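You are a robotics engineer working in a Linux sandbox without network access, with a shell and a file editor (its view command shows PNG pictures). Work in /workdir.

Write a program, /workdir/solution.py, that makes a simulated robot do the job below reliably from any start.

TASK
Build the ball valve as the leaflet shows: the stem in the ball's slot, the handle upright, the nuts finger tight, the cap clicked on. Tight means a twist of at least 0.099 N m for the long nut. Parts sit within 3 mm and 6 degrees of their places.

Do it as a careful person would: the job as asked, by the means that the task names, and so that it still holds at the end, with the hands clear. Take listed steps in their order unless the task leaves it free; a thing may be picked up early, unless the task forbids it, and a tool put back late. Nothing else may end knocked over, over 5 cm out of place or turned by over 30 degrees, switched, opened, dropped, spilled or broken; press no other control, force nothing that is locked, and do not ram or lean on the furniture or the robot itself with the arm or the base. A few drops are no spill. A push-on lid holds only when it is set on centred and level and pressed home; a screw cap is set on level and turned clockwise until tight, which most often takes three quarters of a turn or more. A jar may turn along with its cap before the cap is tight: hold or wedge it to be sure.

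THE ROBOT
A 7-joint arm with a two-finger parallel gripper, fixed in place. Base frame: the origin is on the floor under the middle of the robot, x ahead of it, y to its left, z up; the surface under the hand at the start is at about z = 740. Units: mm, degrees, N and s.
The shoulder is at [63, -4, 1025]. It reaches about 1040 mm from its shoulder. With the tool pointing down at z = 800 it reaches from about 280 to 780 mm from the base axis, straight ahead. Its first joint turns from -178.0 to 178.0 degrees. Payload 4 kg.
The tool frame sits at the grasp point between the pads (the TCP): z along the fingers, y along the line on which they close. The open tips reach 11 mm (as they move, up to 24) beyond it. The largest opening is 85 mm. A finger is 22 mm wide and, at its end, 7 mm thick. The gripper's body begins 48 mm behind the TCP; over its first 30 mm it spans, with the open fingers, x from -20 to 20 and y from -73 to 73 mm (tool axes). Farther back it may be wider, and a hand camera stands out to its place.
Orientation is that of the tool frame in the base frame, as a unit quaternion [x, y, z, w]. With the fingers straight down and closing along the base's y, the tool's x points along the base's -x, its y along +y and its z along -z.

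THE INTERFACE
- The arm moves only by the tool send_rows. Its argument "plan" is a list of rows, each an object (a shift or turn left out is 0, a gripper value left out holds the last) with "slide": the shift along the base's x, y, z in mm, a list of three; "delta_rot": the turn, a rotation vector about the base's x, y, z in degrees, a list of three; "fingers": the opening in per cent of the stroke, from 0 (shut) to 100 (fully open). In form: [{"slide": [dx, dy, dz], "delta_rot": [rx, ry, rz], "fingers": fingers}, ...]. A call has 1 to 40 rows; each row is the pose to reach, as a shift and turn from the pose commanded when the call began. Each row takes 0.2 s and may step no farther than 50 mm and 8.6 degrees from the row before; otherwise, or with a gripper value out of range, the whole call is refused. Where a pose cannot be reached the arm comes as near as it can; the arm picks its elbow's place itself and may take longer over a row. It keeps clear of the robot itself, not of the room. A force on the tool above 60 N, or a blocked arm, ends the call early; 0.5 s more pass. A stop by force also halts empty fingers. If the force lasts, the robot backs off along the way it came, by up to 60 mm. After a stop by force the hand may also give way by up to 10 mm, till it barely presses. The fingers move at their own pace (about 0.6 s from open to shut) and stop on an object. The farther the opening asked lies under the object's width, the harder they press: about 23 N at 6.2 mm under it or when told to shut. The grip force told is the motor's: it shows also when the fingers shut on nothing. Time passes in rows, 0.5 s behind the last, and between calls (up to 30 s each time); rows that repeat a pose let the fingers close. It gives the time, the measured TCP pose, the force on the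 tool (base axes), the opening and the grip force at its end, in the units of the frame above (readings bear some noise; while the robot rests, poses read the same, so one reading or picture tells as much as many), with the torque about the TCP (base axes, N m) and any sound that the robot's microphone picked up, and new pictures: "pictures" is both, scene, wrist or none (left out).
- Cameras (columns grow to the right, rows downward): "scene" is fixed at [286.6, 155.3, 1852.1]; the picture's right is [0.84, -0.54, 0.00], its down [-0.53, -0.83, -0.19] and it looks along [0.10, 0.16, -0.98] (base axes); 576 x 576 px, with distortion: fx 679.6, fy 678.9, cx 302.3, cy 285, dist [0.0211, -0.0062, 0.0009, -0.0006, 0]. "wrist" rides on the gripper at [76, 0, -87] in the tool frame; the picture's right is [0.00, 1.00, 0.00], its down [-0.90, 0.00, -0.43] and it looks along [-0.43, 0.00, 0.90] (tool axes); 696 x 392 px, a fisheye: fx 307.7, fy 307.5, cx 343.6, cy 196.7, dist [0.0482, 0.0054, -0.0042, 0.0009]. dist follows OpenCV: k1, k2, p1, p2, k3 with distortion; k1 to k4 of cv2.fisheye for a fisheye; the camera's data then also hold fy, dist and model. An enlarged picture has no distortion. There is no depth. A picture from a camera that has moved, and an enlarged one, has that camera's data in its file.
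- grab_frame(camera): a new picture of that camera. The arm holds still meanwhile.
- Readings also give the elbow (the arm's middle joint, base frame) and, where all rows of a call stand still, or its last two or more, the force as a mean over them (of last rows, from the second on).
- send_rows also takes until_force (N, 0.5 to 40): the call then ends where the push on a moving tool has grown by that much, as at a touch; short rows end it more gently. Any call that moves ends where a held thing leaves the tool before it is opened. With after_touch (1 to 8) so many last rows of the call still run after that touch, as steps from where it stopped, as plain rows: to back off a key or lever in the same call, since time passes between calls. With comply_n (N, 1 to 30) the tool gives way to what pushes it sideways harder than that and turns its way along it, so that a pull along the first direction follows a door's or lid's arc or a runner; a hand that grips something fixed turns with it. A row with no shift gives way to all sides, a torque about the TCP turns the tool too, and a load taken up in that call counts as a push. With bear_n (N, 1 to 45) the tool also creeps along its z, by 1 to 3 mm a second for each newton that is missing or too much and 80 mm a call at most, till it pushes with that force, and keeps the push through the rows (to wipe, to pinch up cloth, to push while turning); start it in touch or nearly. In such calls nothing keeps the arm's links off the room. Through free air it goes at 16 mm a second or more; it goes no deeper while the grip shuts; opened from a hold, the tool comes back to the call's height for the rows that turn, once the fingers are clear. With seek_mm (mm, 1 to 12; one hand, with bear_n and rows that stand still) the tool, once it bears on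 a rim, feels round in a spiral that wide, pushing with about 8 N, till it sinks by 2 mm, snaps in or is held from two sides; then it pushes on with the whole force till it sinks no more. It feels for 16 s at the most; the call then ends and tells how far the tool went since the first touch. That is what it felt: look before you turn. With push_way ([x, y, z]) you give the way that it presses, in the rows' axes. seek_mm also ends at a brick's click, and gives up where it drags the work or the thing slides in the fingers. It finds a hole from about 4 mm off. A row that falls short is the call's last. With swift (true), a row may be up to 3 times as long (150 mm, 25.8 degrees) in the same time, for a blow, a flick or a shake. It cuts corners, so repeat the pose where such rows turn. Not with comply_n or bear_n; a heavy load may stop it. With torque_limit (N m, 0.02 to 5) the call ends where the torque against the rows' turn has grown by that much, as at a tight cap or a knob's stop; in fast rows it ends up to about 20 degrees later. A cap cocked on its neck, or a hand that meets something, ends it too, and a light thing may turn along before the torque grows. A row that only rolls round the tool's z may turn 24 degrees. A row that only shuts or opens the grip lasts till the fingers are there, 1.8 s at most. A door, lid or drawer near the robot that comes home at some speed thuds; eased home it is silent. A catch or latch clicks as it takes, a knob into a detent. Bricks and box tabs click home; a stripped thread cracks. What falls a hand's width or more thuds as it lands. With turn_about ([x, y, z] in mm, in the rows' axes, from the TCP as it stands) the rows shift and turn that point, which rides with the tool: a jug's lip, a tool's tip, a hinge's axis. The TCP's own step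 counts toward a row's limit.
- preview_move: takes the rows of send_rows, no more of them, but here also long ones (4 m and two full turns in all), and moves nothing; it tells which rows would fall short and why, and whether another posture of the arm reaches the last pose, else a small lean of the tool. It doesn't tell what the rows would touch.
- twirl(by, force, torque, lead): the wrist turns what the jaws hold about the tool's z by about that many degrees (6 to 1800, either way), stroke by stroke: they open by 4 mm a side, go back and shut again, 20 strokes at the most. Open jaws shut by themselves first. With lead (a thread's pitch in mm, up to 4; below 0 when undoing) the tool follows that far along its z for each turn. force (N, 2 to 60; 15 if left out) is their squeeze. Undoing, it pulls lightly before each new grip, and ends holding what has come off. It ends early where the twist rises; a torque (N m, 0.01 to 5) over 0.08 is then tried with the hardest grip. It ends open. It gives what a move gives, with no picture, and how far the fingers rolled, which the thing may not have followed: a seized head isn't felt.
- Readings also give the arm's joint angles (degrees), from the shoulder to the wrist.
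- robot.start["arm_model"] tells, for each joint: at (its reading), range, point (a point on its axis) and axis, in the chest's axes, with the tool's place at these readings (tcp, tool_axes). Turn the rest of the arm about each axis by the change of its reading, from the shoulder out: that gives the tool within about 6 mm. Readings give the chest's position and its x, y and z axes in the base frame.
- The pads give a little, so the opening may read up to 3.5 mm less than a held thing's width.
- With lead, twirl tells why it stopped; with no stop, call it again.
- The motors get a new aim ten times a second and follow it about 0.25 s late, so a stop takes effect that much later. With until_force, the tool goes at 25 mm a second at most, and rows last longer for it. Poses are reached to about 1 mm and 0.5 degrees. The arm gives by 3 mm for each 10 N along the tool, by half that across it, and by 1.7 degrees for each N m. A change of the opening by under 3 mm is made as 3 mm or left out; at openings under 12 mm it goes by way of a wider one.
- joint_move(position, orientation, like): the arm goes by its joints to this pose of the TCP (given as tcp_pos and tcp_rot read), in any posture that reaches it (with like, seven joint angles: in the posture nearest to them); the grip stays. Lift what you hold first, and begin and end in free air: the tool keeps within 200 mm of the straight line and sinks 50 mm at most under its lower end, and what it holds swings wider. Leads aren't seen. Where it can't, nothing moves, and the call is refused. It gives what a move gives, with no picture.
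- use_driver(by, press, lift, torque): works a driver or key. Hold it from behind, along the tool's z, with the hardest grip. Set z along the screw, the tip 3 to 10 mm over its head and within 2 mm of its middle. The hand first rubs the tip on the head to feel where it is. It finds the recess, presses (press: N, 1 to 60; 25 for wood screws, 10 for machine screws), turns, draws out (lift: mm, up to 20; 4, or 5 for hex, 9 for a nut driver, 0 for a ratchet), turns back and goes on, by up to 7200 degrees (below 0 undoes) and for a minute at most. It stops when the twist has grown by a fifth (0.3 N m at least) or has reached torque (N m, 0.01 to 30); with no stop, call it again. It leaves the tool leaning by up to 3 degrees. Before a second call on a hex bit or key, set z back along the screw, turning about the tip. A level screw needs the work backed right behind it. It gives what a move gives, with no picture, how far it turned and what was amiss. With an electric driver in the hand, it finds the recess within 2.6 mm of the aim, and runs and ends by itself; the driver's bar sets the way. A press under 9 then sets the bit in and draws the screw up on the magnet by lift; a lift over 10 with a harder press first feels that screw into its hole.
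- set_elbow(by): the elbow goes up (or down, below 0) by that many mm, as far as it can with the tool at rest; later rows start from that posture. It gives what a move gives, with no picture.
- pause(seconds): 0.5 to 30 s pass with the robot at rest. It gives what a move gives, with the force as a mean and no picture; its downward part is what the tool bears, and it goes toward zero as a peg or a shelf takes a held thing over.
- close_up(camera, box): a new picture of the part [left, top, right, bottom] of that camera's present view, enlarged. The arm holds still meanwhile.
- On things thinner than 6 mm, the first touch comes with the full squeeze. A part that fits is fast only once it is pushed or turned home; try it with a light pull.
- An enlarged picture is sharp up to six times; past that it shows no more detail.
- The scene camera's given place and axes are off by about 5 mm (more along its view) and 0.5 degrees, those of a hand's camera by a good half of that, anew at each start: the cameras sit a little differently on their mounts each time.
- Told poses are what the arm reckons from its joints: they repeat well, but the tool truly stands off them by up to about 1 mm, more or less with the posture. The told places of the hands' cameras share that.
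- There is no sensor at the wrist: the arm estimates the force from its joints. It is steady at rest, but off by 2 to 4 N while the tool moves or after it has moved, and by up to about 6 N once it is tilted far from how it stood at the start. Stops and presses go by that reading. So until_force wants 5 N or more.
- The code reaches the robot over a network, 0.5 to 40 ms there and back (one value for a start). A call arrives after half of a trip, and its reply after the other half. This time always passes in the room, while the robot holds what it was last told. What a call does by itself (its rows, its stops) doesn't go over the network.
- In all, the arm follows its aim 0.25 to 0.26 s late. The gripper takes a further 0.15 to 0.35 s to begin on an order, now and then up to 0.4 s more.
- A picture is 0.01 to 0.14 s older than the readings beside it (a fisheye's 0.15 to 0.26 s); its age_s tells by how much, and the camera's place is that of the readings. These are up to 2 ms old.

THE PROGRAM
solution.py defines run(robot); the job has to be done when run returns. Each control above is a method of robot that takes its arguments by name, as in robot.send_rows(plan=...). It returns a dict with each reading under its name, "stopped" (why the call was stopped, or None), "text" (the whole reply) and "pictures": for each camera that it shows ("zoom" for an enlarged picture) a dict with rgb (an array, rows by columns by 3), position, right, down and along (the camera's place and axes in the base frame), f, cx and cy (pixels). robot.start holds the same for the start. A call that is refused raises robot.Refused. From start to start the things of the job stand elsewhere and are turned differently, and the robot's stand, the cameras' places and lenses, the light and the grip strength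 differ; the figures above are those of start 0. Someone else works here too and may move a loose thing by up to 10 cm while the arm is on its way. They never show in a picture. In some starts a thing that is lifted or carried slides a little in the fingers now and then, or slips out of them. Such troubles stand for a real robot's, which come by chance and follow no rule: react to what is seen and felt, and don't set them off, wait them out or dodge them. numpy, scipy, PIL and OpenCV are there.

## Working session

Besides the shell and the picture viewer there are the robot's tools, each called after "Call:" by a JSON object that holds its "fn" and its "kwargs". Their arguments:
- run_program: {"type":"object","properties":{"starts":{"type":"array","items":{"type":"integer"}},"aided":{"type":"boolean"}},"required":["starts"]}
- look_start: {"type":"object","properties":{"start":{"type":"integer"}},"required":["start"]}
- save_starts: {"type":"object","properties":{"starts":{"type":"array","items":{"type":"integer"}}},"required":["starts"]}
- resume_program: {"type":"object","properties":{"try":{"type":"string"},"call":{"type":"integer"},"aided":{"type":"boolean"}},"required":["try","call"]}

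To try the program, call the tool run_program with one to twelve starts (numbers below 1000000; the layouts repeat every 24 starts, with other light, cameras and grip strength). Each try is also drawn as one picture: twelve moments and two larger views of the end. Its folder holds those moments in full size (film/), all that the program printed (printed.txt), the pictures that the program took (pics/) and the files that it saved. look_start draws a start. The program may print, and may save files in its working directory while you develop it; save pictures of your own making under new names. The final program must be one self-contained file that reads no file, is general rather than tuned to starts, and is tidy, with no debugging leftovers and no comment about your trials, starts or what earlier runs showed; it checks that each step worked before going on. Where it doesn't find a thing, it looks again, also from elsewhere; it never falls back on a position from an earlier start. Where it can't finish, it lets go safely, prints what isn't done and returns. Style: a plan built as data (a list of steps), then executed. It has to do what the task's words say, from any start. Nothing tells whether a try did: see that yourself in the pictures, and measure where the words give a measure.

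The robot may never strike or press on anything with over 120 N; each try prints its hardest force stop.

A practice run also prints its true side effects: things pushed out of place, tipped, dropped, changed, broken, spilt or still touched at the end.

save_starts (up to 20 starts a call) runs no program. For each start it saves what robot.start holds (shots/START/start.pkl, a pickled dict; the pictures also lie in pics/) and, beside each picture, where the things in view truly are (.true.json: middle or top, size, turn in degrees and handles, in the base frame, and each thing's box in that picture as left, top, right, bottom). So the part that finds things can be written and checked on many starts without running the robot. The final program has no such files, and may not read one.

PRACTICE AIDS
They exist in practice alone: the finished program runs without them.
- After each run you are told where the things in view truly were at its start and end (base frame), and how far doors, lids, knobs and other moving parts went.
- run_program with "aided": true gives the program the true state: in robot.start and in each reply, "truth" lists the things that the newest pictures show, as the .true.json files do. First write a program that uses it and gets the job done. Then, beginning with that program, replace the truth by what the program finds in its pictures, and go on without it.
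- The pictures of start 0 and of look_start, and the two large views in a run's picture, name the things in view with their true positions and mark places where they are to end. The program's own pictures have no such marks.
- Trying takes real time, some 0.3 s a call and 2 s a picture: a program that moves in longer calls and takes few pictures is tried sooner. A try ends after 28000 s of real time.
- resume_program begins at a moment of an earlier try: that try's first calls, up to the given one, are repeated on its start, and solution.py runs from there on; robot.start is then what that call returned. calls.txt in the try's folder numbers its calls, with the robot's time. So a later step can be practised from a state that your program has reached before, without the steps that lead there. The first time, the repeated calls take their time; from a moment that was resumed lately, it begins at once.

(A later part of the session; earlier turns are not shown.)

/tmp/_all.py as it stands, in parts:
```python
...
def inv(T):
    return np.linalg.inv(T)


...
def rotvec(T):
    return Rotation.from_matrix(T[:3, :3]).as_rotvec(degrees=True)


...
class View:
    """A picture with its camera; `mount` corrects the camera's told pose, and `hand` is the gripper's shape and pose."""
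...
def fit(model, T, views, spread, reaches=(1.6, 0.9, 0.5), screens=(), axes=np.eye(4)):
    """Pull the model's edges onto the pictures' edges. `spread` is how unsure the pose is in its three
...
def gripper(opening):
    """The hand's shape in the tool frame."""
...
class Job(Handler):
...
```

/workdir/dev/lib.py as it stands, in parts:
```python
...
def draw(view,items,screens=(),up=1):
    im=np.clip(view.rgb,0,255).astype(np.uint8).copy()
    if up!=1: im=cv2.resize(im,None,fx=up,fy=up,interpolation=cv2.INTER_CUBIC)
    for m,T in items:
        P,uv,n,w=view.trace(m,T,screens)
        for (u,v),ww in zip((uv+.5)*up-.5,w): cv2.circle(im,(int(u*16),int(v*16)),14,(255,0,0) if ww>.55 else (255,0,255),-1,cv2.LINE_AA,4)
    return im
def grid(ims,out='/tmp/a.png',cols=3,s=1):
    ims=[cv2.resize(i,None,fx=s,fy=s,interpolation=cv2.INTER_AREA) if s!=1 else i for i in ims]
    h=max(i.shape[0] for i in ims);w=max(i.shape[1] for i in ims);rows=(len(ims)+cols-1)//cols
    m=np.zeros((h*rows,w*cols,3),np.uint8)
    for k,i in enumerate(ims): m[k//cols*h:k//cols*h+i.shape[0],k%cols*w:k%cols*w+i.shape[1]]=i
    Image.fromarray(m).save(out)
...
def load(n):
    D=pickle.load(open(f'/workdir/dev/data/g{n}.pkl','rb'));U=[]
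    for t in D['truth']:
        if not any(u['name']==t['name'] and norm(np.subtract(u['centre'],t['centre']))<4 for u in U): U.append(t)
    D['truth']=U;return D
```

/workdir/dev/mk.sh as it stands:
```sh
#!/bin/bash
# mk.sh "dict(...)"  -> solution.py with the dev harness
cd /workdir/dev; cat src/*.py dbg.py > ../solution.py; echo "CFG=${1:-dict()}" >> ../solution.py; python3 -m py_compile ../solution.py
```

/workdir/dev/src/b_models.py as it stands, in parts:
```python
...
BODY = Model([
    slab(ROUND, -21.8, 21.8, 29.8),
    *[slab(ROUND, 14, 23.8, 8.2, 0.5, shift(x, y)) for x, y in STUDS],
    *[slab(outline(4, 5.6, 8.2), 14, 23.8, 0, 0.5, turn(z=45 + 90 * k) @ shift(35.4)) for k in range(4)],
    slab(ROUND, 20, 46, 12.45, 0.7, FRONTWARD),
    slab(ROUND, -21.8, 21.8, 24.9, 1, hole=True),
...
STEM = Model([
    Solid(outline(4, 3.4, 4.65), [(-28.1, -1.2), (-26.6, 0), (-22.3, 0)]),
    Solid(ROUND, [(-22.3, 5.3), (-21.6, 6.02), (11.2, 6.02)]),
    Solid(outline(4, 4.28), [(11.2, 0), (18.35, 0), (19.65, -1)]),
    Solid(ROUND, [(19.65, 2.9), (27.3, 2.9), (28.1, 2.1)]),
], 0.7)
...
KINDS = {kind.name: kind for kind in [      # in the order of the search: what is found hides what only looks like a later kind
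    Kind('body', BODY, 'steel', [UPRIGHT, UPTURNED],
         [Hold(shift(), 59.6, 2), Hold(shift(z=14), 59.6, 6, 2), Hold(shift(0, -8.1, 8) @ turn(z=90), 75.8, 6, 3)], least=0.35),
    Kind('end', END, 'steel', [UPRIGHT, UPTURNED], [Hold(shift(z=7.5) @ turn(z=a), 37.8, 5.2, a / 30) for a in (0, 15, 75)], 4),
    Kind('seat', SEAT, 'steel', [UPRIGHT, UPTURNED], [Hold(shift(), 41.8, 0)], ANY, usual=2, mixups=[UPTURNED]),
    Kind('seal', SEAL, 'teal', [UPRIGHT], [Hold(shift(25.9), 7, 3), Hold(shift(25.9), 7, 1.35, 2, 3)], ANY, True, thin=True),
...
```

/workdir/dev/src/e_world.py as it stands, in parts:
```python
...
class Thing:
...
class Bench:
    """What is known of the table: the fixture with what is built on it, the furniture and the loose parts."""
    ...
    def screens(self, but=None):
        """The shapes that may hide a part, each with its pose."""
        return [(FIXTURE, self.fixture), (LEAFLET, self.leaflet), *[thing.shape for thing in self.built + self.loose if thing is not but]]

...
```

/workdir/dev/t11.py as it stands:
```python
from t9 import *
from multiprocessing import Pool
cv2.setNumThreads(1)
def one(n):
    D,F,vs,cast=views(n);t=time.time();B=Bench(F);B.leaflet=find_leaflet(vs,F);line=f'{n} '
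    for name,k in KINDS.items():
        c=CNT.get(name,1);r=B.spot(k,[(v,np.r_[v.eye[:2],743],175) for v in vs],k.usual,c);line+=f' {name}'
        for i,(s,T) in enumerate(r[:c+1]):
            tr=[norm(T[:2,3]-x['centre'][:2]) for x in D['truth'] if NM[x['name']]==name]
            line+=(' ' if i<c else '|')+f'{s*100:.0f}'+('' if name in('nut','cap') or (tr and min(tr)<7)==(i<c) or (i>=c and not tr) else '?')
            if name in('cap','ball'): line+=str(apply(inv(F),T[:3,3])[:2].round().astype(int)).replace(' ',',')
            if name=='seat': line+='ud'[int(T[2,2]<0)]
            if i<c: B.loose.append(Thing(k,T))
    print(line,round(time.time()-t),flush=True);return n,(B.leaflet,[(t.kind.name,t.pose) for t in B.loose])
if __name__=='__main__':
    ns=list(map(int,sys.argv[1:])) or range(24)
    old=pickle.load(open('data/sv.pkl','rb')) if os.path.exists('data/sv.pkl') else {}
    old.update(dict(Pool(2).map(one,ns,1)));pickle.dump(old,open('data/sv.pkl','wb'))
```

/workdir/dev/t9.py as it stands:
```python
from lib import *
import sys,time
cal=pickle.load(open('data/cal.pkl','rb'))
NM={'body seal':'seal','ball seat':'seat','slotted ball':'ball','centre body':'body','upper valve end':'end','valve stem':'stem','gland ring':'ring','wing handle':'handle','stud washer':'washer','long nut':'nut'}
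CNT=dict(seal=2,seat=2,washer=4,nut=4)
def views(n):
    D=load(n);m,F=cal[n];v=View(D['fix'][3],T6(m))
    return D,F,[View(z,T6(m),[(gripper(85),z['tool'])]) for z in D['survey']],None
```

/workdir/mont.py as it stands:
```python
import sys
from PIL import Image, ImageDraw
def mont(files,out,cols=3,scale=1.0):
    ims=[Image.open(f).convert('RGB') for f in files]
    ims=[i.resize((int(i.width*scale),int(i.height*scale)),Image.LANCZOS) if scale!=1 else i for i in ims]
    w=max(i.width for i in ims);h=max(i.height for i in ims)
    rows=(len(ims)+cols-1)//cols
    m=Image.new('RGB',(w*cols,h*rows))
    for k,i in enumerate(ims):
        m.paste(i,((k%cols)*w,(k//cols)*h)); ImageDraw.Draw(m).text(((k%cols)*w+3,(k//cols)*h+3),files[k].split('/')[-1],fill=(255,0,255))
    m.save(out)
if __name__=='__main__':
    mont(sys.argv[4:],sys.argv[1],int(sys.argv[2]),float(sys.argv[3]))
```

```bash
cd /workdir/dev; cat >> lib.py <<'E'
class _R: pass
def unpack(f):
    """a k*.pkl -> dict with job, views"""
    d=pickle.load(open(f,'rb'));S=d['state'];r=_R();r.start=pickle.load(open(os.path.dirname(f)+'/start.pkl','rb'));j=Job(r);j.arm.mount=S['mount']
    F,L,lo,bu=S['bench'];b=j.bench=Bench(F);b.leaflet=L;b.loose=[Thing(KINDS[k],T) for k,T in lo];b.built=[Thing(KINDS[k],T) for k,T in bu]
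    if S['held']: j.held=Thing(KINDS[S['held'][0]],S['held'][1])
    d['views']=[View(dict(p,rgb=cv2.imdecode(p['rgb'],1)),S['mount'],[(gripper(int(np.clip(round(o),0,85))),T)]) for p,T,o in d['views']];d['job']=j
    return d
E
cat > t22.py <<'E'
from lib import *
ims=[]
for s,k in((0,31),(3,32),(13,31),(1,None),(4,None),(14,None)):
    fs=[f for f in sorted(glob.glob(f'../runs/024_start{s}/k*_line_up.pkl')) if pickle.load(open(f,'rb'))['state']['held'][0]=='stem']
    d=unpack(fs[0]);j=d['job'];b=j.bench;v=d['views'][0];T=d['start']
    firm,slid=(fit(STEM,T,[v],sp,re,b.screens(),d['tool']) for sp,re in(((1,.3,.02,.05,.05,.05),(2,1,.5)),((4,1,4,1,8,1),(7,4,2,1,.5))))
    onto=[t for t in b.built if t.kind.name=='body'][0];scr=[x for x in b.screens() if x[0] is not BODY]+[(STEM,firm[0])]
    seen,ag=fit(BODY,onto.pose,[v],(1,1,.02,.005,.005,.2),(1.6,.9,.5),scr)
    print(s,round(firm[1],2),round(slid[1],2),(inv(b.fixture)@firm[0])[:3,3],(inv(b.fixture)@slid[0])[:3,3],'onto',round(ag,2),(inv(onto.pose)@seen)[:3,3],rotvec(inv(onto.pose)@seen))
    ims.append(draw(v,[(STEM,firm[0]),(BODY,seen)],[x for x in b.screens() if x[0] is not BODY]+v.hand))
grid(ims,cols=3,s=.8)
E
python3 t22.py
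```

```text
0 0.64 0.68 [ -0.9  -81.14  62.55] [ -0.99 -80.81  62.28] onto 0.66 [ 0.95  0.89 -0.  ] [-0.    0.    0.03]
3 0.5 0.67 [  0.17 -81.86  64.  ] [  0.08 -80.98  62.52] onto 0.64 [-0.92 -0.15 -0.  ] [ 0.    0.   -0.03]
13 0.63 0.65 [  0.07 -81.27  62.17] [  0.11 -81.17  62.11] onto 0.7 [ 0.2   0.04 -0.  ] [ 0.   -0.    0.01]
1 0.54 0.62 [  0.52 -80.95  63.45] [  0.27 -81.06  63.72] onto 0.69 [-0.16 -0.18 -0.  ] [ 0.  0. -0.]
4 0.41 0.64 [  0.51 -81.2   63.08] [  0.69 -81.21  63.08] onto 0.61 [-0.53  0.04  0.  ] [ 0.   -0.   -0.02]
14 0.66 0.71 [ -1.18 -80.91  62.18] [ -0.79 -80.67  61.82] onto 0.7 [ 0.55 -0.66 -0.  ] [0.   0.   0.02]
```

View /tmp/a.png

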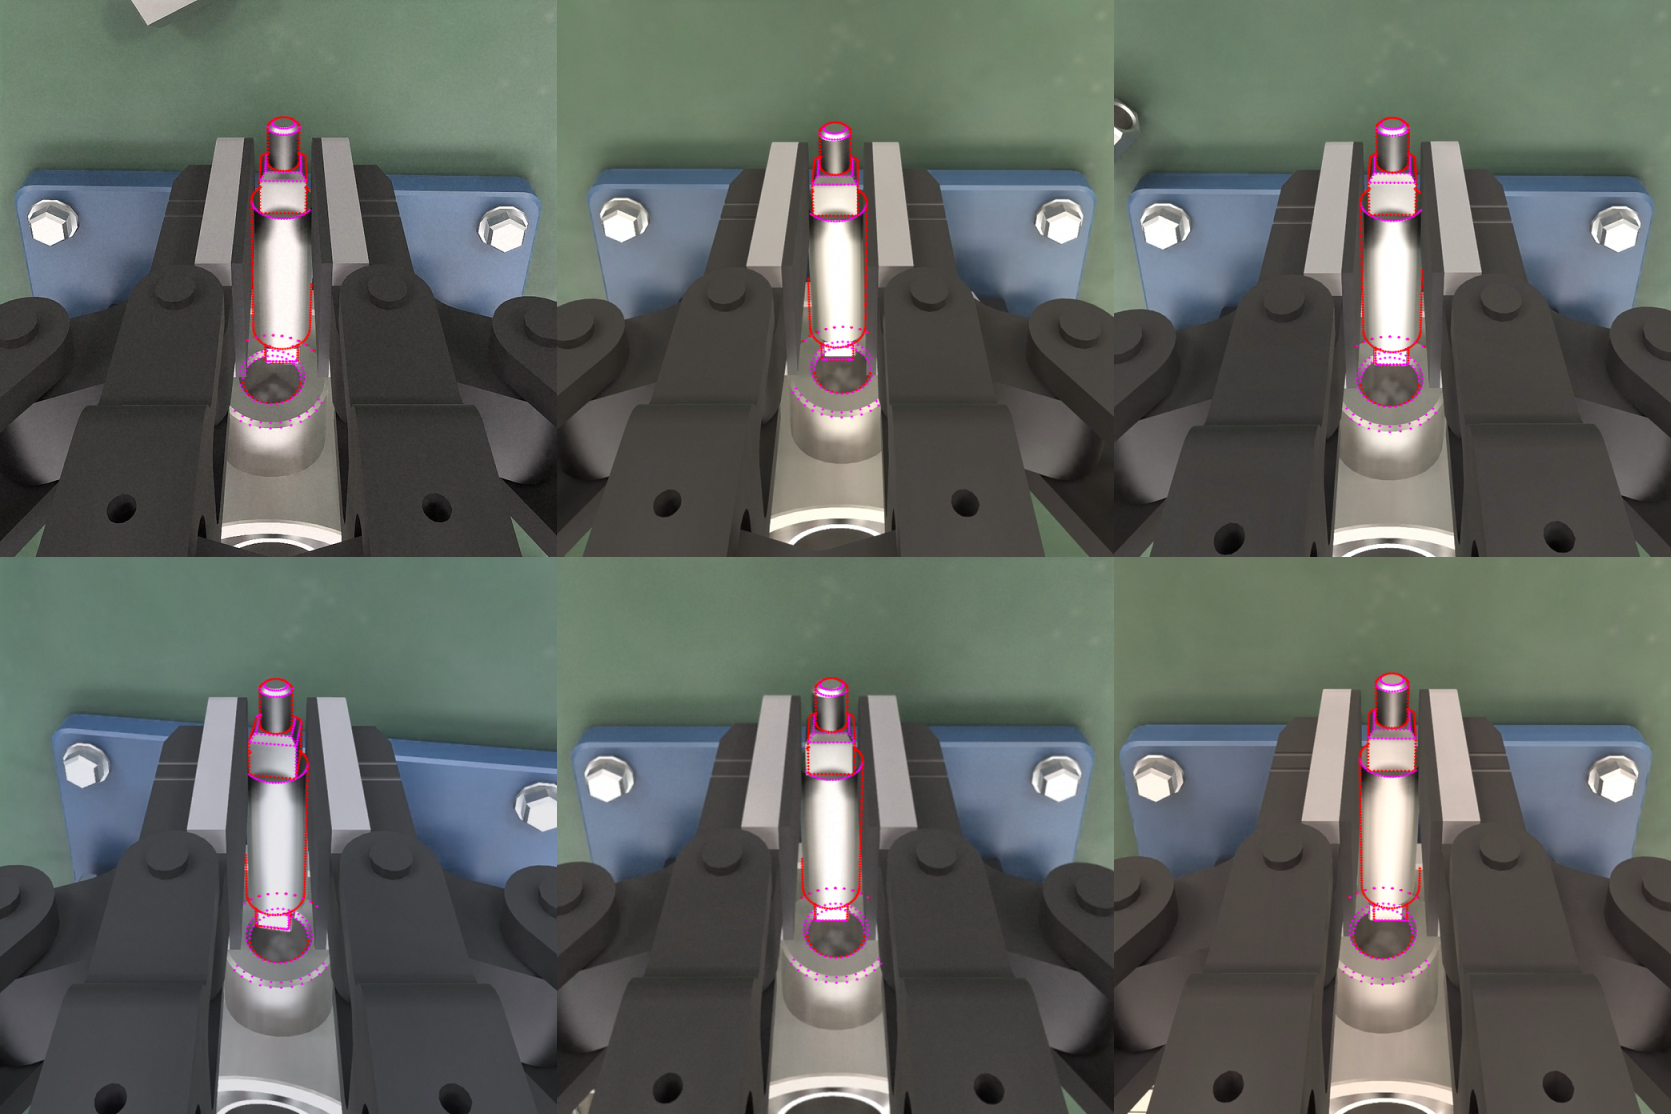

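```bash
cd /workdir/dev; python3 t11.py 6 >/dev/null; ./mk.sh
```

```text
(no output)
```

Call:
{"fn": "run_program", "kwargs": {"starts": [0,3,5,7,8,13], "aided": true}}

```text
start 0: the program ran to its end; ended at 1001 s after 585 calls; force stops 0; side effects: none; picture: runs/027_start0/film.png
truly, at the start (base frame, mm): body seal middle [358.0, 597.0, 755.0], turned -47.0 degrees; body seal middle [299.0, 658.0, 755.0], turned -47.0 degrees; ball seat middle [316.0, 405.0, 746.0], turned 109.0 degrees; ball seat middle [294.0, 495.0, 745.0], turned -65.0 degrees; slotted ball middle [218.0, 387.0, 756.0], turned -95.0 degrees; centre body middle [361.0, 214.0, 763.0], turned -112.0 degrees; upper valve end middle [99.0, 509.0, 755.0], turned -144.0 degrees; stud washer middle [601.0, 357.0, 747.0], turned -44.0 degrees; stud washer middle [629.0, 332.0, 755.0], turned -45.0 degrees; stud washer middle [650.0, 255.0, 747.0], turned -40.0 degrees; stud washer middle [616.0, 289.0, 747.0], turned -15.0 degrees; valve stem middle [472.0, 250.0, 752.0], turned -45.0 degrees; gland ring middle [512.0, 216.0, 757.0], turned -45.0 degrees; wing handle middle [549.0, 180.0, 781.0], turned -45.0 degrees; long nut middle [778.0, 226.0, 746.0], turned -43.0 degrees; long nut middle [536.0, 469.0, 746.0], turned 174.0 degrees
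truly, at the end (base frame, mm): body seal middle [435.0, 435.0, 780.0], turned -81.0 degrees; body seal middle [321.0, 351.0, 741.0], turned -44.0 degrees; ball seat middle [294.0, 495.0, 745.0], turned -65.0 degrees; slotted ball middle [436.0, 434.0, 803.0], turned -42.0 degrees; centre body middle [431.0, 434.0, 804.0], turned -66.0 degrees; upper valve end middle [99.0, 509.0, 755.0], turned -144.0 degrees; stud washer middle [601.0, 357.0, 747.0], turned -44.0 degrees; stud washer middle [629.0, 332.0, 755.0], turned -45.0 degrees; stud washer middle [650.0, 255.0, 747.0], turned -40.0 degrees; stud washer middle [616.0, 289.0, 747.0], turned -15.0 degrees; valve stem middle [472.0, 250.0, 752.0], turned -45.0 degrees; gland ring middle [512.0, 216.0, 757.0], turned -45.0 degrees; wing handle middle [549.0, 180.0, 781.0], turned -45.0 degrees; long nut middle [778.0, 226.0, 746.0], turned -43.0 degrees; long nut middle [536.0, 469.0, 746.0], turned 174.0 degrees; long nut middle [720.0, 154.0, 746.0], turned -32.0 degrees
lower seal: the seal does not go in
lower seal: the seal does not go in
centre body: the fingers did not close on the body
centre body: the body slipped out of the fingers
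centre body: no body was found
centre body: no body was found
centre body: no body was found
centre body: no body was found
centre body: no body was found
centre body: no body was found
centre body: no body was found
centre body: no body was found
Not done: centre body; stem; upper seat, cup down; upper seal; upper end; washer 1; washer 2; washer 3; washer 4; nut 1; nut 2; nut 3; nut 4; nut 1 to 0.12 N m; nut 2 to 0.12 N m; nut 3 to 0.12 N m; nut 4 to 0.12 N m; nut 1 to 0.16 N m; nut 2 to 0.16 N m; nut 3 to 0.16 N m; nut 4 to 0.16 N m; gland ring; handle, upright; cap, clicked on; take the hand away

start 3: the program ran to its end; ended at 3151 s after 1775 calls; force stops 1, the hardest at 60 N; side effects: bv handle is still touched; picture: runs/027_start3/film.png
truly, at the start (base frame, mm): body seal middle [318.0, 700.0, 755.0], turned -42.0 degrees; body seal middle [261.0, 763.0, 755.0], turned -42.0 degrees; ball seat middle [505.0, 587.0, 746.0], turned -146.0 degrees; ball seat middle [202.0, 627.0, 745.0], turned -33.0 degrees; slotted ball middle [143.0, 583.0, 756.0], turned -128.0 degrees; centre body middle [237.0, 458.0, 763.0], turned -81.0 degrees; upper valve end middle [88.0, 704.0, 755.0], turned -15.0 degrees; stud washer middle [559.0, 474.0, 755.0], turned -45.0 degrees; stud washer middle [600.0, 370.0, 747.0], turned -46.0 degrees; stud washer middle [612.0, 411.0, 747.0], turned -34.0 degrees; stud washer middle [651.0, 378.0, 747.0], turned -39.0 degrees; valve stem middle [436.0, 356.0, 752.0], turned -45.0 degrees; gland ring middle [477.0, 322.0, 757.0], turned -45.0 degrees; wing handle middle [513.0, 286.0, 781.0], turned -45.0 degrees; long nut middle [538.0, 356.0, 746.0], turned -174.0 degrees; long nut middle [642.0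, 206.0, 746.0], turned 133.0 degrees
truly, at the end (base frame, mm): body seal middle [400.0, 541.0, 779.0], turned -40.0 degrees; centre body middle [397.0, 538.0, 804.0], turned -45.0 degrees; upper valve end middle [400.0, 542.0, 836.0], turned -45.0 degrees; stud washer middle [440.0, 541.0, 838.0], turned 55.0 degrees; stud washer middle [359.0, 541.0, 838.0], turned 53.0 degrees; stud washer middle [399.0, 500.0, 838.0], turned 46.0 degrees; valve stem middle [369.0, 510.0, 802.0], turned -46.0 degrees; gland ring middle [364.0, 505.0, 802.0], turned 136.0 degrees; wing handle middle [340.0, 484.0, 801.0], turned 135.0 degrees; long nut middle [441.0, 541.0, 851.0], turned 1.0 degrees; long nut middle [400.0, 500.0, 851.0], turned -173.0 degrees; long nut middle [400.0, 582.0, 851.0], turned 62.0 degrees; stem cap middle [542.0, 262.0, 754.0], turned -37.0 degrees; ball valve leaflet middle [564.0, 750.0, 873.0], turned -48.0 degrees
upper seat, cup down: the seat does not go in
washer 3: the fingers did not close on the washer
washer 4: the washer slipped out of the fingers
washer 4: the fingers did not close on the washer
washer 4: the washer slipped out of the fingers
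nut 1: the nut slipped out of the fingers
NOT RIGHT
NOT RIGHT
NOT RIGHT
handle, upright: the handle does not go in
handle, upright: the handle does not go in
handle, upright: the handle does not go in
handle, upright: the handle does not go in
handle, upright: the handle does not go in
handle, upright: the handle does not go in
handle, upright: the handle does not go in
handle, upright: the handle does not go in
handle, upright: the handle does not go in
handle, upright: the handle does not go in
Not done: handle, upright; cap, clicked on; take the hand away

start 5: the program ran to its end; ended at 2884 s after 1618 calls; force stops 0; side effects: bv handle is still touched; picture: runs/027_start5/film.png
truly, at the start (base frame, mm): body seal middle [286.0, 666.0, 755.0], turned -47.0 degrees; body seal middle [227.0, 728.0, 755.0], turned -45.0 degrees; ball seat middle [324.0, 722.0, 746.0], turned -54.0 degrees; ball seat middle [173.0, 634.0, 745.0], turned -38.0 degrees; slotted ball middle [375.0, 616.0, 756.0], turned -140.0 degrees; centre body middle [217.0, 553.0, 763.0], turned -151.0 degrees; upper valve end middle [48.0, 620.0, 755.0], turned 89.0 degrees; stud washer middle [497.0, 418.0, 747.0], turned -50.0 degrees; stud washer middle [554.0, 379.0, 747.0], turned -42.0 degrees; stud washer middle [581.0, 335.0, 747.0], turned -39.0 degrees; stud washer middle [629.0, 332.0, 755.0], turned -45.0 degrees; valve stem middle [401.0, 320.0, 752.0], turned -45.0 degrees; gland ring middle [441.0, 287.0, 757.0], turned -45.0 degrees; wing handle middle [478.0, 250.0, 781.0], turned -45.0 degrees; long nut middle [370.0, 350.0, 746.0], turned 180.0 degrees; long nut middle [654.0, 264.0, 746.0], turned -20.0 degrees
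truly, at the end (base frame, mm): body seal middle [365.0, 506.0, 826.0], turned -45.0 degrees; ball seat middle [364.0, 506.0, 820.0], turned -45.0 degrees; slotted ball middle [365.0, 507.0, 803.0], turned -45.0 degrees; centre body middle [362.0, 503.0, 804.0], turned -45.0 degrees; upper valve end middle [364.0, 506.0, 836.0], turned 135.0 degrees; stud washer middle [365.0, 465.0, 838.0], turned 172.0 degrees; stud washer middle [405.0, 506.0, 838.0], turned 45.0 degrees; stud washer middle [364.0, 547.0, 838.0], turned 169.0 degrees; valve stem middle [333.0, 475.0, 802.0], turned -45.0 degrees; gland ring middle [329.0, 470.0, 802.0], turned 134.0 degrees; wing handle middle [306.0, 447.0, 799.0], turned 135.0 degrees; long nut middle [364.0, 465.0, 851.0], turned 122.0 degrees; long nut middle [405.0, 506.0, 851.0], turned 115.0 degrees; long nut middle [364.0, 547.0, 851.0], turned 1.0 degrees; stem cap middle [517.0, 230.0, 754.0], turned -40.0 degrees; ball valve leaflet middle [518.0, 747.0, 873.0], turned -40.0 degrees
washer 1: the washer slipped out of the fingers
washer 1: the washer slipped out of the fingers
washer 1: the washer slipped out of the fingers
washer 2: the fingers did not close on the washer
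washer 2: the washer slipped out of the fingers
NOT RIGHT
NOT RIGHT
NOT RIGHT
NOT RIGHT
handle, upright: the handle does not go in
handle, upright: the handle does not go in
handle, upright: the handle does not go in
handle, upright: the handle does not go in
handle, upright: the handle does not go in
handle, upright: the handle does not go in
handle, upright: the handle does not go in
handle, upright: the handle does not go in
handle, upright: the handle does not go in
handle, upright: the handle does not go in
Not done: handle, upright; cap, clicked on; take the hand away

start 7: the program ran to its end; ended at 918 s after 592 calls; force stops 0; side effects: none; picture: runs/027_start7/film.png
truly, at the start (base frame, mm): body seal middle [317.0, 566.0, 755.0], turned -45.0 degrees; body seal middle [262.0, 622.0, 755.0], turned -45.0 degrees; ball seat middle [266.0, 338.0, 746.0], turned 101.0 degrees; ball seat middle [225.0, 409.0, 745.0], turned -46.0 degrees; slotted ball middle [290.0, 491.0, 756.0], turned -86.0 degrees; centre body middle [353.0, 250.0, 763.0], turned -115.0 degrees; upper valve end middle [97.0, 509.0, 755.0], turned 125.0 degrees; stud washer middle [559.0, 332.0, 755.0], turned -45.0 degrees; stud washer middle [567.0, 286.0, 747.0], turned -42.0 degrees; stud washer middle [530.0, 295.0, 747.0], turned -50.0 degrees; stud washer middle [665.0, 226.0, 755.0], turned -45.0 degrees; valve stem middle [450.0, 202.0, 752.0], turned -45.0 degrees; gland ring middle [477.0, 181.0, 757.0], turned -45.0 degrees; wing handle middle [513.0, 144.0, 781.0], turned -45.0 degrees; long nut middle [367.0, 132.0, 746.0], turned -137.0 degrees; long nut middle [589.0, 54.0, 746.0], turned 90.0 degrees
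truly, at the end (base frame, mm): body seal middle [400.0, 400.0, 779.0], turned -119.0 degrees; centre body middle [397.0, 396.0, 804.0], turned -45.0 degrees; upper valve end middle [399.0, 399.0, 836.0], turned 135.0 degrees; stud washer middle [559.0, 332.0, 755.0], turned -45.0 degrees; stud washer middle [567.0, 286.0, 747.0], turned -42.0 degrees; stud washer middle [622.0, 256.0, 755.0], turned -45.0 degrees; stud washer middle [665.0, 226.0, 755.0], turned -45.0 degrees; valve stem middle [369.0, 368.0, 802.0], turned -45.0 degrees; gland ring middle [477.0, 181.0, 757.0], turned -45.0 degrees; wing handle middle [513.0, 144.0, 781.0], turned -45.0 degrees; long nut middle [367.0, 132.0, 746.0], turned -137.0 degrees; long nut middle [589.0, 54.0, 746.0], turned 90.0 degrees; long nut middle [463.0, 479.0, 746.0], turned -136.0 degrees; long nut middle [748.0, 246.0, 746.0], turned -26.0 degrees; stem cap middle [549.0, 122.0, 754.0], turned -42.0 degrees; ball valve leaflet middle [546.0, 642.0, 873.0], turned -44.0 degrees
lower seal: the seal slipped out of the fingers
lower seal: the seal does not go in
washer 1: the washer slipped out of the fingers
washer 1: the fingers did not close on the washer
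washer 1: the fingers did not close on the washer
washer 1: the fingers did not close on the washer
washer 1: the fingers did not close on the washer
washer 1: the fingers did not close on the washer
washer 1: the fingers did not close on the washer
washer 1: the washer slipped out of the fingers
washer 1: the fingers did not close on the washer
washer 1: the fingers did not close on the washer
Not done: washer 1; washer 2; washer 3; washer 4; nut 1; nut 2; nut 3; nut 4; nut 1 to 0.12 N m; nut 2 to 0.12 N m; nut 3 to 0.12 N m; nut 4 to 0.12 N m; nut 1 to 0.16 N m; nut 2 to 0.16 N m; nut 3 to 0.16 N m; nut 4 to 0.16 N m; gland ring; handle, upright; cap, clicked on; take the hand away

start 8: the program ran to its end; ended at 2883 s after 1585 calls; force stops 0; side effects: bv handle is still touched; picture: runs/027_start8/film.png
truly, at the start (base frame, mm): body seal middle [256.0, 636.0, 755.0], turned -47.0 degrees; body seal middle [191.0, 692.0, 755.0], turned -45.0 degrees; ball seat middle [390.0, 560.0, 746.0], turned 21.0 degrees; ball seat middle [123.0, 652.0, 745.0], turned -43.0 degrees; slotted ball middle [119.0, 453.0, 756.0], turned -68.0 degrees; centre body middle [2.0, 703.0, 763.0], turned 64.0 degrees; upper valve end middle [103.0, 808.0, 755.0], turned 142.0 degrees; stud washer middle [470.0, 368.0, 747.0], turned -53.0 degrees; stud washer middle [523.0, 368.0, 755.0], turned -45.0 degrees; stud washer middle [551.0, 303.0, 747.0], turned -40.0 degrees; stud washer middle [594.0, 297.0, 755.0], turned -45.0 degrees; valve stem middle [366.0, 285.0, 752.0], turned -45.0 degrees; gland ring middle [406.0, 252.0, 757.0], turned -45.0 degrees; wing handle middle [443.0, 215.0, 781.0], turned -45.0 degrees; long nut middle [260.0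, 374.0, 746.0], turned 5.0 degrees; long nut middle [253.0, 281.0, 746.0], turned 31.0 degrees
truly, at the end (base frame, mm): centre body middle [326.0, 468.0, 804.0], turned -45.0 degrees; upper valve end middle [329.0, 471.0, 836.0], turned -45.0 degrees; valve stem middle [297.0, 440.0, 802.0], turned -45.0 degrees; gland ring middle [293.0, 435.0, 802.0], turned 135.0 degrees; wing handle middle [269.0, 413.0, 797.0], turned 135.0 degrees; long nut middle [329.0, 511.0, 851.0], turned 121.0 degrees; long nut middle [370.0, 470.0, 851.0], turned -111.0 degrees; long nut middle [288.0, 470.0, 851.0], turned -55.0 degrees; stem cap middle [479.0, 196.0, 754.0], turned -33.0 degrees; ball valve leaflet middle [528.0, 644.0, 873.0], turned -41.0 degrees
washer 1: the washer slipped out of the fingers
NOT RIGHT
washer 2: the washer slipped out of the fingers
NOT RIGHT
NOT RIGHT
handle, upright: the handle does not go in
handle, upright: the handle does not go in
handle, upright: the handle does not go in
handle, upright: the handle does not go in
handle, upright: the handle does not go in
handle, upright: the handle does not go in
handle, upright: the handle does not go in
handle, upright: the handle does not go in
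handle, upright: the handle does not go in
handle, upright: the handle does not go in
Not done: handle, upright; cap, clicked on; take the hand away

start 13: the program ran to its end; ended at 1924 s after 1339 calls; force stops 0; side effects: none; picture: runs/027_start13/film.png
truly, at the start (base frame, mm): body seal middle [580.0, 222.0, 755.0], turned -94.0 degrees; body seal middle [575.0, 304.0, 755.0], turned -90.0 degrees; ball seat middle [349.0, -65.0, 746.0], turned -109.0 degrees; ball seat middle [443.0, 277.0, 745.0], turned -85.0 degrees; slotted ball middle [390.0, 83.0, 756.0], turned 170.0 degrees; centre body middle [351.0, 209.0, 763.0], turned 152.0 degrees; upper valve end middle [490.0, 373.0, 755.0], turned -1.0 degrees; stud washer middle [560.0, -125.0, 747.0], turned -96.0 degrees; stud washer middle [580.0, -160.0, 755.0], turned -90.0 degrees; stud washer middle [540.0, -179.0, 747.0], turned -81.0 degrees; stud washer middle [553.0, -243.0, 747.0], turned -107.0 degrees; valve stem middle [400.0, -123.0, 752.0], turned -93.0 degrees; gland ring middle [415.0, -159.0, 757.0], turned -90.0 degrees; wing handle middle [415.0, -211.0, 781.0], turned -90.0 degrees; long nut middle [484.0, 207.0, 746.0], turned -58.0 degrees; long nut middle [419.0, -394.0, 746.0], turned -30.0 degrees
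truly, at the end (base frame, mm): body seal middle [516.0, 50.0, 779.0], turned 178.0 degrees; body seal middle [512.0, 50.0, 827.0], turned -165.0 degrees; centre body middle [512.0, 50.0, 804.0], turned -90.0 degrees; upper valve end middle [514.0, 50.0, 842.0], turned 0.0 degrees; stud washer middle [640.0, -26.0, 741.0], turned 31.0 degrees; stud washer middle [638.0, 51.0, 741.0], turned 25.0 degrees; stud washer middle [414.0, 251.0, 741.0], turned 80.0 degrees; valve stem middle [470.0, 50.0, 802.0], turned -90.0 degrees; gland ring middle [415.0, -159.0, 757.0], turned -90.0 degrees; wing handle middle [415.0, -211.0, 781.0], turned -90.0 degrees; long nut middle [484.0, 207.0, 746.0], turned -58.0 degrees; long nut middle [419.0, -394.0, 746.0], turned -30.0 degrees; long nut middle [580.0, -372.0, 746.0], turned 99.0 degrees; long nut middle [443.0, -33.0, 746.0], turned 145.0 degrees; stem cap middle [406.0, -257.0, 754.0], turned -100.0 degrees; ball valve leaflet middle [799.0, 68.0, 873.0], turned -80.0 degrees
NOT RIGHT
upper end: the end does not go in
upper end: the end does not go in
upper end: the end does not go in
upper end: the end does not go in
NOT RIGHT
washer 1: the washer slipped out of the fingers
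washer 1: the washer slipped out of the fingers
washer 1: the washer does not go in
NOT RIGHT
washer 2: the washer does not go in
washer 2: the washer slipped out of the fingers
washer 2: the washer does not go in
washer 2: the washer slipped out of the fingers
washer 2: the washer does not go in
washer 2: the washer slipped out of the fingers
washer 2: the washer does not go in
washer 2: the washer slipped out of the fingers
washer 2: the washer does not go in
washer 2: the washer slipped out of the fingers
Not done: washer 2; washer 3; washer 4; nut 1; nut 2; nut 3; nut 4; nut 1 to 0.12 N m; nut 2 to 0.12 N m; nut 3 to 0.12 N m; nut 4 to 0.12 N m; nut 1 to 0.16 N m; nut 2 to 0.16 N m; nut 3 to 0.16 N m; nut 4 to 0.16 N m; gland ring; handle, upright; cap, clicked on; take the hand away
```

```bash
cd /workdir; cat lg.sh; ./lg.sh 027 0 "== 1 " 45 200
```

```text
#!/bin/bash
# lg.sh run start from-regex nlines
awk "/$3/{f=1} f" /workdir/runs/$1_start$2/log.txt | sed -E 's/stops so far: [0-9]+, the hardest at [0-9]+ N( \/ )?//; s/ +/ /g; s/; the commanded pose is now the measured one//; s/[0-9]+cpu//' | grep -vE '! [a-z_]+ J $' | cut -c1-${5:-210} | head -${4:-25}
[36 55s] == 1 lower seal
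[39 90s] spot seal [0.86]  s000
[42 93s] measure seal 0.81 [-169.2 60. 15.3 -0.1 -0. 46.3] fits [0.84, 0.83, 0.84, 0.81] true-est [ 0.86 -0.53 -0.2 ] tilt 0 yaw -2  s001
[42 93s] plan_fit w7 s3 o17 pick yaw 96 tilt -10 roll -106 -> [-0. 0. 39.2] yaw 170 tilt -10 roll -19 
[47 101s] guarded end off [ 0.5 0.3 -0.2] F [-0.57 1.27 0.5 ]
[51 105s] pick 0.85 moved [ 0.1 -0. 0. 0. -0. -0. ] op 3.9 carry [-0.96 0. 1.38] s002
[54 109s] line_up firm 0.15 [-1.3 -0.1 -0. 0. 0. 0. ] slid 0.87 [ -7.9 0.2 -0.4 0. -17.9 -0. ] onto 0.63 [ 0.1 -0.3 -0. 0. ] op 3.9 s003
[56 114s] guarded STOP off [1. 1.3 8.6] F [ 0.42 2.97 -0.4 ] part [ 1. 0.8 61.6]
[58 115s] line_up firm 0.93 [ 0.2 -0.1 -0. -0. -0. -0. ] slid 0.92 [ 0.2 -0.1 -0.1 0. -0.2 0. ] onto 0.62 [-0. -0.1 -0. 0. ] op 3.9 s004
[60 118s] guarded STOP off [ 1.1 0.9 14. ] F [ 1.91 0.63 -1.8 ] part [ 1.1 0.9 62.7]
[63 120s] line_up firm 0.93 [ 0.2 0.1 0. 0. -0. -0. ] slid 0.93 [ 0.2 0.1 0. 0.1 -0.5 0. ] onto 0.63 [ 0.2 0.1 -0. 0. ] op 3.9 s005
[65 122s] guarded STOP off [ 0.3 1.2 14.2] F [ 0.49 -0.35 0.1 ] part [ 0.5 1.5 62.9]
[68 124s] line_up firm 0.91 [ 0.1 -0.3 0. 0. -0. 0. ] slid 0.91 [ 0.1 -0.4 -0.1 0.1 -0.4 0. ] onto 0.62 [-0. 0.1 0. -0. ] op 3.9 s006
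[70 126s] guarded end off [-0.7 1.3 14.1] F [ 1.11 -5.2 20.71] part [-0. 1.5 62.6]
[73 128s] line_up firm 0.9 [ 0.1 0.1 -0. -0. -0. -0. ] slid 0.91 [ 0.2 0. -0.2 0.1 -0.4 -0. ] onto 0.61 [ 0. 0.2 0. -0. ] op 3.9 s007
[75 130s] guarded end off [ 1.1 1.3 14.1] F [ 3.31 -4.28 20.71] part [ 0.1 1.5 62.7]
[78 132s] line_up firm 0.9 [ 0. -0. -0. -0. -0. -0.] slid 0.91 [ 0.2 -0.1 -0.3 0.1 -0.4 -0. ] onto 0.61 [-0. 0.2 0. -0. ] op 3.9 s008
[80 134s] guarded end off [ 0.2 2.2 14.2] F [ 1.96 -2.65 20.11] part [ 0. 1.6 62.7]
[83 136s] line_up firm 0.9 [-0. -0. -0. -0. -0. -0.] slid 0.91 [ 0.1 -0. -0.2 0.1 -0.5 0. ] onto 0.62 [-0. 0.2 0. -0. ] op 3.9 s009
[85 138s] guarded end off [ 0.2 0.4 14.2] F [ 2.46 -6.68 21.51] part [ 0. 1.6 62.7]
[88 140s] line_up firm 0.9 [ 0. 0. -0. -0. -0. -0.] slid 0.91 [ 0.1 -0. -0.2 0.1 -0.5 -0. ] onto 0.62 [ 0. 0.2 0. -0. ] op 3.9 s010
[90 142s] guarded end off [-1.1 2.7 14.2] F [ 0.62 -1.17 19.6 ] part [ 0.1 1.6 62.7]
[93 144s] line_up firm 0.9 [-0. -0. -0. -0. -0. -0.] slid 0.91 [ 0.1 -0.1 -0.2 0.1 -0.5 -0. ] onto 0.62 [-0. 0.2 0. -0. ] op 3.9 s011
[95 146s] guarded end off [ 1.6 0.1 14. ] F [ 3.66 -6.19 21.41] part [ 0.1 1.6 62.6]
[98 148s] line_up firm 0.89 [-0.1 -0. -0. -0. -0. -0. ] slid 0.91 [ 0.1 -0.1 -0.4 0.1 -0.6 -0. ] onto 0.62 [-0. 0.1 0. -0. ] op 3.9 s012
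[100 150s] guarded STOP off [-0.4 0.1 12.8] F [ 0.78 1.2 -0.4 ] part [ 0.7 1.3 61.3]
[103 152s] line_up firm 0.89 [-0.2 0.1 -0. -0. -0. -0. ] slid 0.91 [-0. -0. -0.4 0. -0.4 -0.1] onto 0.61 [ 0. -0.1 -0. 0. ] op 3.9 s013
[105 154s] guarded end off [ 2.3 2.9 12.9] F [ 4.8 2.71 15.8 ] part [ 1. 1.3 61.5]
[107 158s] SETBACK the seal does not go in
[110 164s] guarded end off [0.1 0.3 1.1] F [0.7 0.29 3.1 ] part [-249.9 -74.8 1.7]
[112 166s] == retry 1 lower seal
[115 170s] spot seal [0.87]  s014
[118 175s] measure seal 0.8 [-254.5 61.5 15.3 -0.1 -0. 44.9] fits [0.83, 0.83, 0.69, 0.81] true-est [ 1.32 -0.58 -0.27] tilt 0 yaw -2  s015
[118 175s] plan_fit w7 s3 o17 pick yaw 105 tilt -10 roll -105 -> [-0. 0. 39.2] yaw -170 tilt -10 roll 9 
[123 182s] guarded end off [ 0.1 -0.9 0.1] F [-0.78 1.34 0.3 ]
[127 186s] pick 0.81 moved [-0. -0.2 0. -0. -0. 0. ] op 4.4 carry [ 0.11 0. -0.11] s016
[130 191s] line_up firm 0.25 [ 0.4 0.3 0. -0. -0. 0. ] slid 0.82 [ -7.7 -2. 3.9 -0.6 -11.7 -0.1] onto 0.62 [-0. 0.1 -0. 0. ] op 3.9 s017
[132 196s] guarded end off [-0.2 0.2 0.5] F [-0.07 1.06 0.4 ] part [-0.3 0.2 53.6]
[134 197s] line_up firm 0.85 [-0.3 -0.1 0. -0. -0. -0. ] slid 0.86 [-0.4 -0.3 0.3 -0.3 -0.7 -0.1] onto 0.61 [ 0. -0.2 -0. 0. ] op 3.9 s018
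[136 200s] guarded STOP off [-1. 0.6 3.6] F [-1.27 2.83 -1.01] part [-1. 0.3 52.3]
[139 201s] line_up firm 0.82 [ 0.1 0.1 0. -0. -0. -0. ] slid 0.85 [-0.1 -0.2 0.6 -0.4 -0.9 -0.1] onto 0.59 [ 0. -0.1 -0. 0. ] op 3.9 s019
[141 204s] guarded end off [-0.7 0.7 4.5] F [-2.83 2.84 4.69] part [-0.7 0.7 53.2]
[144 205s] line_up firm 0.83 [-0. 0. 0. -0. 0. -0.] slid 0.85 [-0.3 -0.2 0.6 -0.3 -0.8 -0.1] onto 0.6 [ 0.1 -0.1 -0. 0. ] op 3.9 s020
[146 207s] guarded end off [-1.6 0.9 4.3] F [-2.69 2.69 4.39] part [-0.7 0.8 53. ]
[149 209s] line_up firm 0.82 [ 0.2 -0.1 0. -0. 0. -0. ] slid 0.85 [-0.1 -0.4 0.7 -0.2 -1. -0.1] onto 0.59 [ 0. -0.1 -0. 0. ] op 3.9 s021
```

```bash
cd /workdir; cd runs/027_start0; python3 ../../mont.py /tmp/a.png 4 0.6 s002.jpg s003.jpg s005.jpg s012.jpg s016.jpg s017.jpg s019.jpg s021.jpg; cd ..; grep -h -A4 "plan_fit w7" 024_start*/log.txt | grep -E "plan_fit|line_up" | cut -c1-170 | head -20; echo; grep -A4 "plan_fit w7" 027_start*/log.txt | grep -E "plan_fit|line_up" | sed -E 's/ +/ /g;s/log.txt//' | cut -c1-170 | head -40
```

```text
[42 95s]  plan_fit w7 o17 pick yaw 124 tilt 0 roll -74 -> [-0.   0.  39.2] yaw 90 tilt 0 roll -94 0cpu
[52 108s]  line_up firm 0.82 [-0.  -0.4  0.  -0.   0.  -0. ] slid 0.84 [-0.3 -0.6  0.5  0.1 -0.2 -0. ] onto 0.69 [-0.  -0.1  0.  -0. ] op 6.5 s003
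[232 360s]  plan_fit w7 o17 pick yaw -65 tilt 0 roll 90 -> [-0.  0. 86.] yaw -80 tilt -0 roll 96 0cpu
[243 374s]  line_up firm 0.7 [-0.   0.7 -0.  -0.  -0.   0. ] slid 0.84 [ 0.1  0.7 -0.3 -1.2  0.5 -0. ] onto 0.68 [ 0.2 -0.1  0.   0. ] op 6.8 s042
[42 86s]  plan_fit w7 o17 pick yaw 178 tilt 0 roll -21 -> [ 0.   0.  39.2] yaw -180 tilt 0 roll -2 0cpu
[52 97s]  line_up firm 0.66 [-0.2  0.9 -0.  -0.  -0.  -0. ] slid 0.8 [-0.3  0.9 -0.4 -0.8 -0.8  0. ] onto 0.69 [-0.4  0.2 -0.   0. ] op 6.5 s003
[275 408s]  plan_fit w7 o17 pick yaw -145 tilt 0 roll 10 -> [ 0.  0. 86.] yaw -170 tilt 0 roll 8 0cpu
[285 421s]  line_up firm 0.72 [-1.3  0.5 -0.  -0.  -0.   0. ] slid 0.79 [-1.3  0.5 -0.1 -0.7 -0.5 -0. ] onto 0.65 [-0.1  0.3 -0.   0. ] op 6.8 s050
[43 94s]  plan_fit w7 o17 pick yaw -149 tilt 0 roll 10 -> [ 0.   0.  39.2] yaw -180 tilt 0 roll -3 0cpu
[53 107s]  line_up firm 0.81 [ 1.6 -0.6 -0.   0.  -0.  -0. ] slid 0.84 [ 1.4 -0.8  0.3  0.4 -0.4  0. ] onto 0.67 [-0.1  0.1  0.  -0. ] op 6.5 s003
[241 377s]  plan_fit w7 o17 pick yaw -150 tilt 0 roll 2 -> [-0.  0. 86.] yaw -170 tilt 0 roll 7 1cpu
[252 392s]  line_up firm 0.79 [ 0.7 -0.5 -0.   0.  -0.  -0. ] slid 0.81 [ 0.5 -0.7  0.3  0.5 -0.4  0. ] onto 0.62 [-0.3  0.4  0.  -0. ] op 6.5 s042
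[43 98s]  plan_fit w7 o17 pick yaw -34 tilt 0 roll 126 -> [-0.   0.  39.2] yaw -90 tilt 0 roll 81 0cpu
[53 110s]  line_up firm 0.72 [-0.3  1.2 -0.  -0.  -0.   0. ] slid 0.84 [-0.1  1.2 -0.5 -0.3 -0.5  0. ] onto 0.66 [-0.   0.3  0.   0. ] op 6.5 s003
[276 438s]  plan_fit w7 o17 pick yaw -24 tilt 10 roll 127 -> [-0. -0. 86.] yaw -20 tilt 10 roll 151 0cpu
[287 452s]  line_up firm 0.67 [ 1.   1.4 -0.   0.   0.  -0. ] slid 0.74 [ 0.8  1.8  0.5 -0.2  0.1  0.1] onto 0.68 [-0.3 -0.2  0.  -0. ] op 4.3 s052
[42 94s]  plan_fit w7 o17 pick yaw -86 tilt 0 roll 75 -> [-0.   0.  39.2] yaw -90 tilt -0 roll 85 0cpu
[53 108s]  line_up firm 0.83 [ 0.6 -0.3  0.  -0.  -0.  -0. ] slid 0.84 [ 0.3 -0.2  0.5 -0.3 -0.3 -0. ] onto 0.68 [ 0.3 -0.2 -0.   0. ] op 6.3 s003
[272 432s]  plan_fit w7 o17 pick yaw 115 tilt 0 roll -91 -> [ 0.  0. 86.] yaw 100 tilt 0 roll -84 0cpu
[282 444s]  line_up firm 0.79 [-2.2 -0.6 -0.   0.  -0.   0. ] slid 0.81 [-2.2 -0.5 -0.2  0.1 -0.4  0. ] onto 0.6 [ 0.  -0.2  0.  -0. ] op 6.3 s052

027_start0/:[42 93s] plan_fit w7 s3 o17 pick yaw 96 tilt -10 roll -106 -> [-0. 0. 39.2] yaw 170 tilt -10 roll -19 1cpu
027_start0/-[54 109s] line_up firm 0.15 [-1.3 -0.1 -0. 0. 0. 0. ] slid 0.87 [ -7.9 0.2 -0.4 0. -17.9 -0. ] onto 0.63 [ 0.1 -0.3 -0. 0. ] op 3.9 s003
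027_start0/:[118 175s] plan_fit w7 s3 o17 pick yaw 105 tilt -10 roll -105 -> [-0. 0. 39.2] yaw -170 tilt -10 roll 9 1cpu
027_start0/-[130 191s] line_up firm 0.25 [ 0.4 0.3 0. -0. -0. 0. ] slid 0.82 [ -7.7 -2. 3.9 -0.6 -11.7 -0.1] onto 0.62 [-0. 0.1 -0. 0. ] op 3.9 s017
027_start0/:[200 267s] plan_fit w7 s1.35 o17 pick yaw -32 tilt 0 roll 116 -> [-0. 0. 39.2] yaw -90 tilt -0 roll 86 1cpu
027_start0/-[212 284s] line_up firm 0.8 [ 0.8 0.4 0. -0. -0. -0. ] slid 0.86 [ 0.4 0.2 0.8 0.1 -0.4 -0. ] onto 0.66 [ 0.1 -0.1 -0. -0. ] op 6.5 s033
027_start13/:[44 96s] plan_fit w7 s3 o17 pick yaw -110 tilt 10 roll 45 -> [ 0. 0. 39.2] yaw 170 tilt 10 roll -12 1cpu
027_start13/-[56 114s] line_up firm 0.37 [-2.6 -0.1 -0. -0. 0. 0. ] slid 0.71 [ 2.7 -1.7 -3.8 2.2 9.5 -0.6] onto 0.69 [-0.2 0.3 0. 0. ] op 5.2 s003
027_start13/:[246 379s] plan_fit w7 s3 o17 pick yaw -110 tilt -10 roll 41 -> [ 0. 0. 86.] yaw -170 tilt -10 roll 1 1cpu
027_start13/-[258 395s] line_up firm 0.22 [ 1.1 -0.2 0. 0. 0. 0. ] slid 0.2 [ -3.6 -0.9 8.9 0. -10.2 0.1] onto 0.65 [-0.3 -0.1 -0. -0. ] op 3.9 s042
027_start3/:[40 93s] plan_fit w7 s3 o14 pick yaw -116 tilt -10 roll 41 -> [-0. -0. 39.2] yaw -100 tilt -10 roll 71 1cpu
027_start3/-[53 111s] line_up firm 0.18 [-0.3 -0. -0. 0. -0. -0. ] slid 0.82 [-6.6 2. 0.5 0.2 -4.6 0.1] onto 0.64 [0.2 0. 0. 0. ] op 4.8 s003
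027_start3/:[316 450s] plan_fit w7 s1.35 o17 pick yaw -15 tilt 0 roll 137 -> [-0. 0. 86.] yaw -80 tilt -0 roll 87 1cpu
027_start3/:[336 484s] plan_fit w7 s1.35 o17 pick yaw -145 tilt 0 roll 11 -> [-0. 0. 86.] yaw -170 tilt 0 roll -0 1cpu
027_start3/-[348 498s] line_up firm 0.78 [-0.5 0.6 -0. 0. -0. -0. ] slid 0.8 [-0.5 0.7 -0.1 0.2 -0.4 -0. ] onto 0.61 [ 0.2 0.1 -0. -0. ] op 6.8 s059
027_start5/:[41 91s] plan_fit w7 s3 o17 pick yaw 95 tilt -10 roll -116 -> [-0. 0. 39.2] yaw -170 tilt -10 roll -2 1cpu
027_start5/-[53 108s] line_up firm 0.5 [-2.6 -0. 0. -0. 0. -0. ] slid 0.77 [-4.7 -1.1 3.6 -1.1 -4.5 -0.3] onto 0.59 [ 0. -0.1 -0. 0. ] op 4.8 s003
027_start5/:[240 370s] plan_fit w7 s3 o17 pick yaw 75 tilt 10 roll -136 -> [-0. 0. 86.] yaw 90 tilt 10 roll -99 1cpu
027_start5/-[252 384s] line_up firm 0.31 [-0.7 -0.4 -0. -0. -0. 0. ] slid 0.38 [-1.5 -1.2 3.9 -0.9 2.3 0.2] onto 0.63 [-0.1 -0.1 0. 0. ] op 4.0 s042
027_start7/:[42 91s] plan_fit w7 s3 o17 pick yaw -104 tilt 10 roll 53 -> [ 0. 0. 39.2] yaw 170 tilt 10 roll -11 1cpu
027_start7/:[58 113s] plan_fit w7 s3 o17 pick yaw -94 tilt 10 roll 56 -> [ 0. 0. 39.2] yaw -100 tilt 10 roll 70 1cpu
027_start7/-[70 129s] line_up firm 0.42 [-0.2 0.1 0. -0. 0. 0. ] slid 0.56 [ 4.4 -0. -6.1 2.3 6.2 -0.5] onto 0.63 [-0.1 0.2 -0. -0. ] op 5.3 s006
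027_start7/:[133 192s] plan_fit w7 s1.35 o17 pick yaw -155 tilt 0 roll -7 -> [ 0. 0. 39.2] yaw 180 tilt 0 roll -8 1cpu
027_start7/-[145 208s] line_up firm 0.67 [1.7 0.5 0. 0. 0. 0. ] slid 0.83 [ 1. 1.2 1.7 -0. -0.2 -0. ] onto 0.63 [ 0. 0.2 -0. -0. ] op 6.9 s020
027_start7/:[336 475s] plan_fit w7 s3 o17 pick yaw 175 tilt 0 roll -29 -> [ 0. 0. 86.] yaw 180 tilt 0 roll -8 1cpu
027_start7/-[348 489s] line_up firm 0.66 [-0.7 -0.4 0. 0. -0. 0. ] slid 0.81 [-1.5 -0. 1.7 -0.3 -0.4 -0. ] onto 0.63 [-0.4 -0. -0. -0. ] op 6.9 s059
027_start8/:[42 94s] plan_fit w7 s3 o17 pick yaw -96 tilt 10 roll 51 -> [ 0. 0. 39.2] yaw -80 tilt 10 roll 78 1cpu
027_start8/-[54 108s] line_up firm 0.57 [ 0.2 0.5 0. 0. 0. -0. ] slid 0.7 [-0.2 0.9 1.2 0. 0.6 0. ] onto 0.62 [-0.3 -0.1 -0. 0. ] op 6.5 s003
027_start8/:[275 419s] plan_fit w7 s3 o17 pick yaw 105 tilt -10 roll -114 -> [ 0. -0. 86.] yaw -170 tilt -10 roll -3 1cpu
027_start8/-[287 436s] line_up firm 0.18 [-0.8 0. -0. 0. 0. 0. ] slid 0.33 [-9.5 -1.2 0.1 -0.3 -3.2 -0.3] onto 0.53 [-0.2 -0.2 -0. 0. ] op 4.0 s049
```

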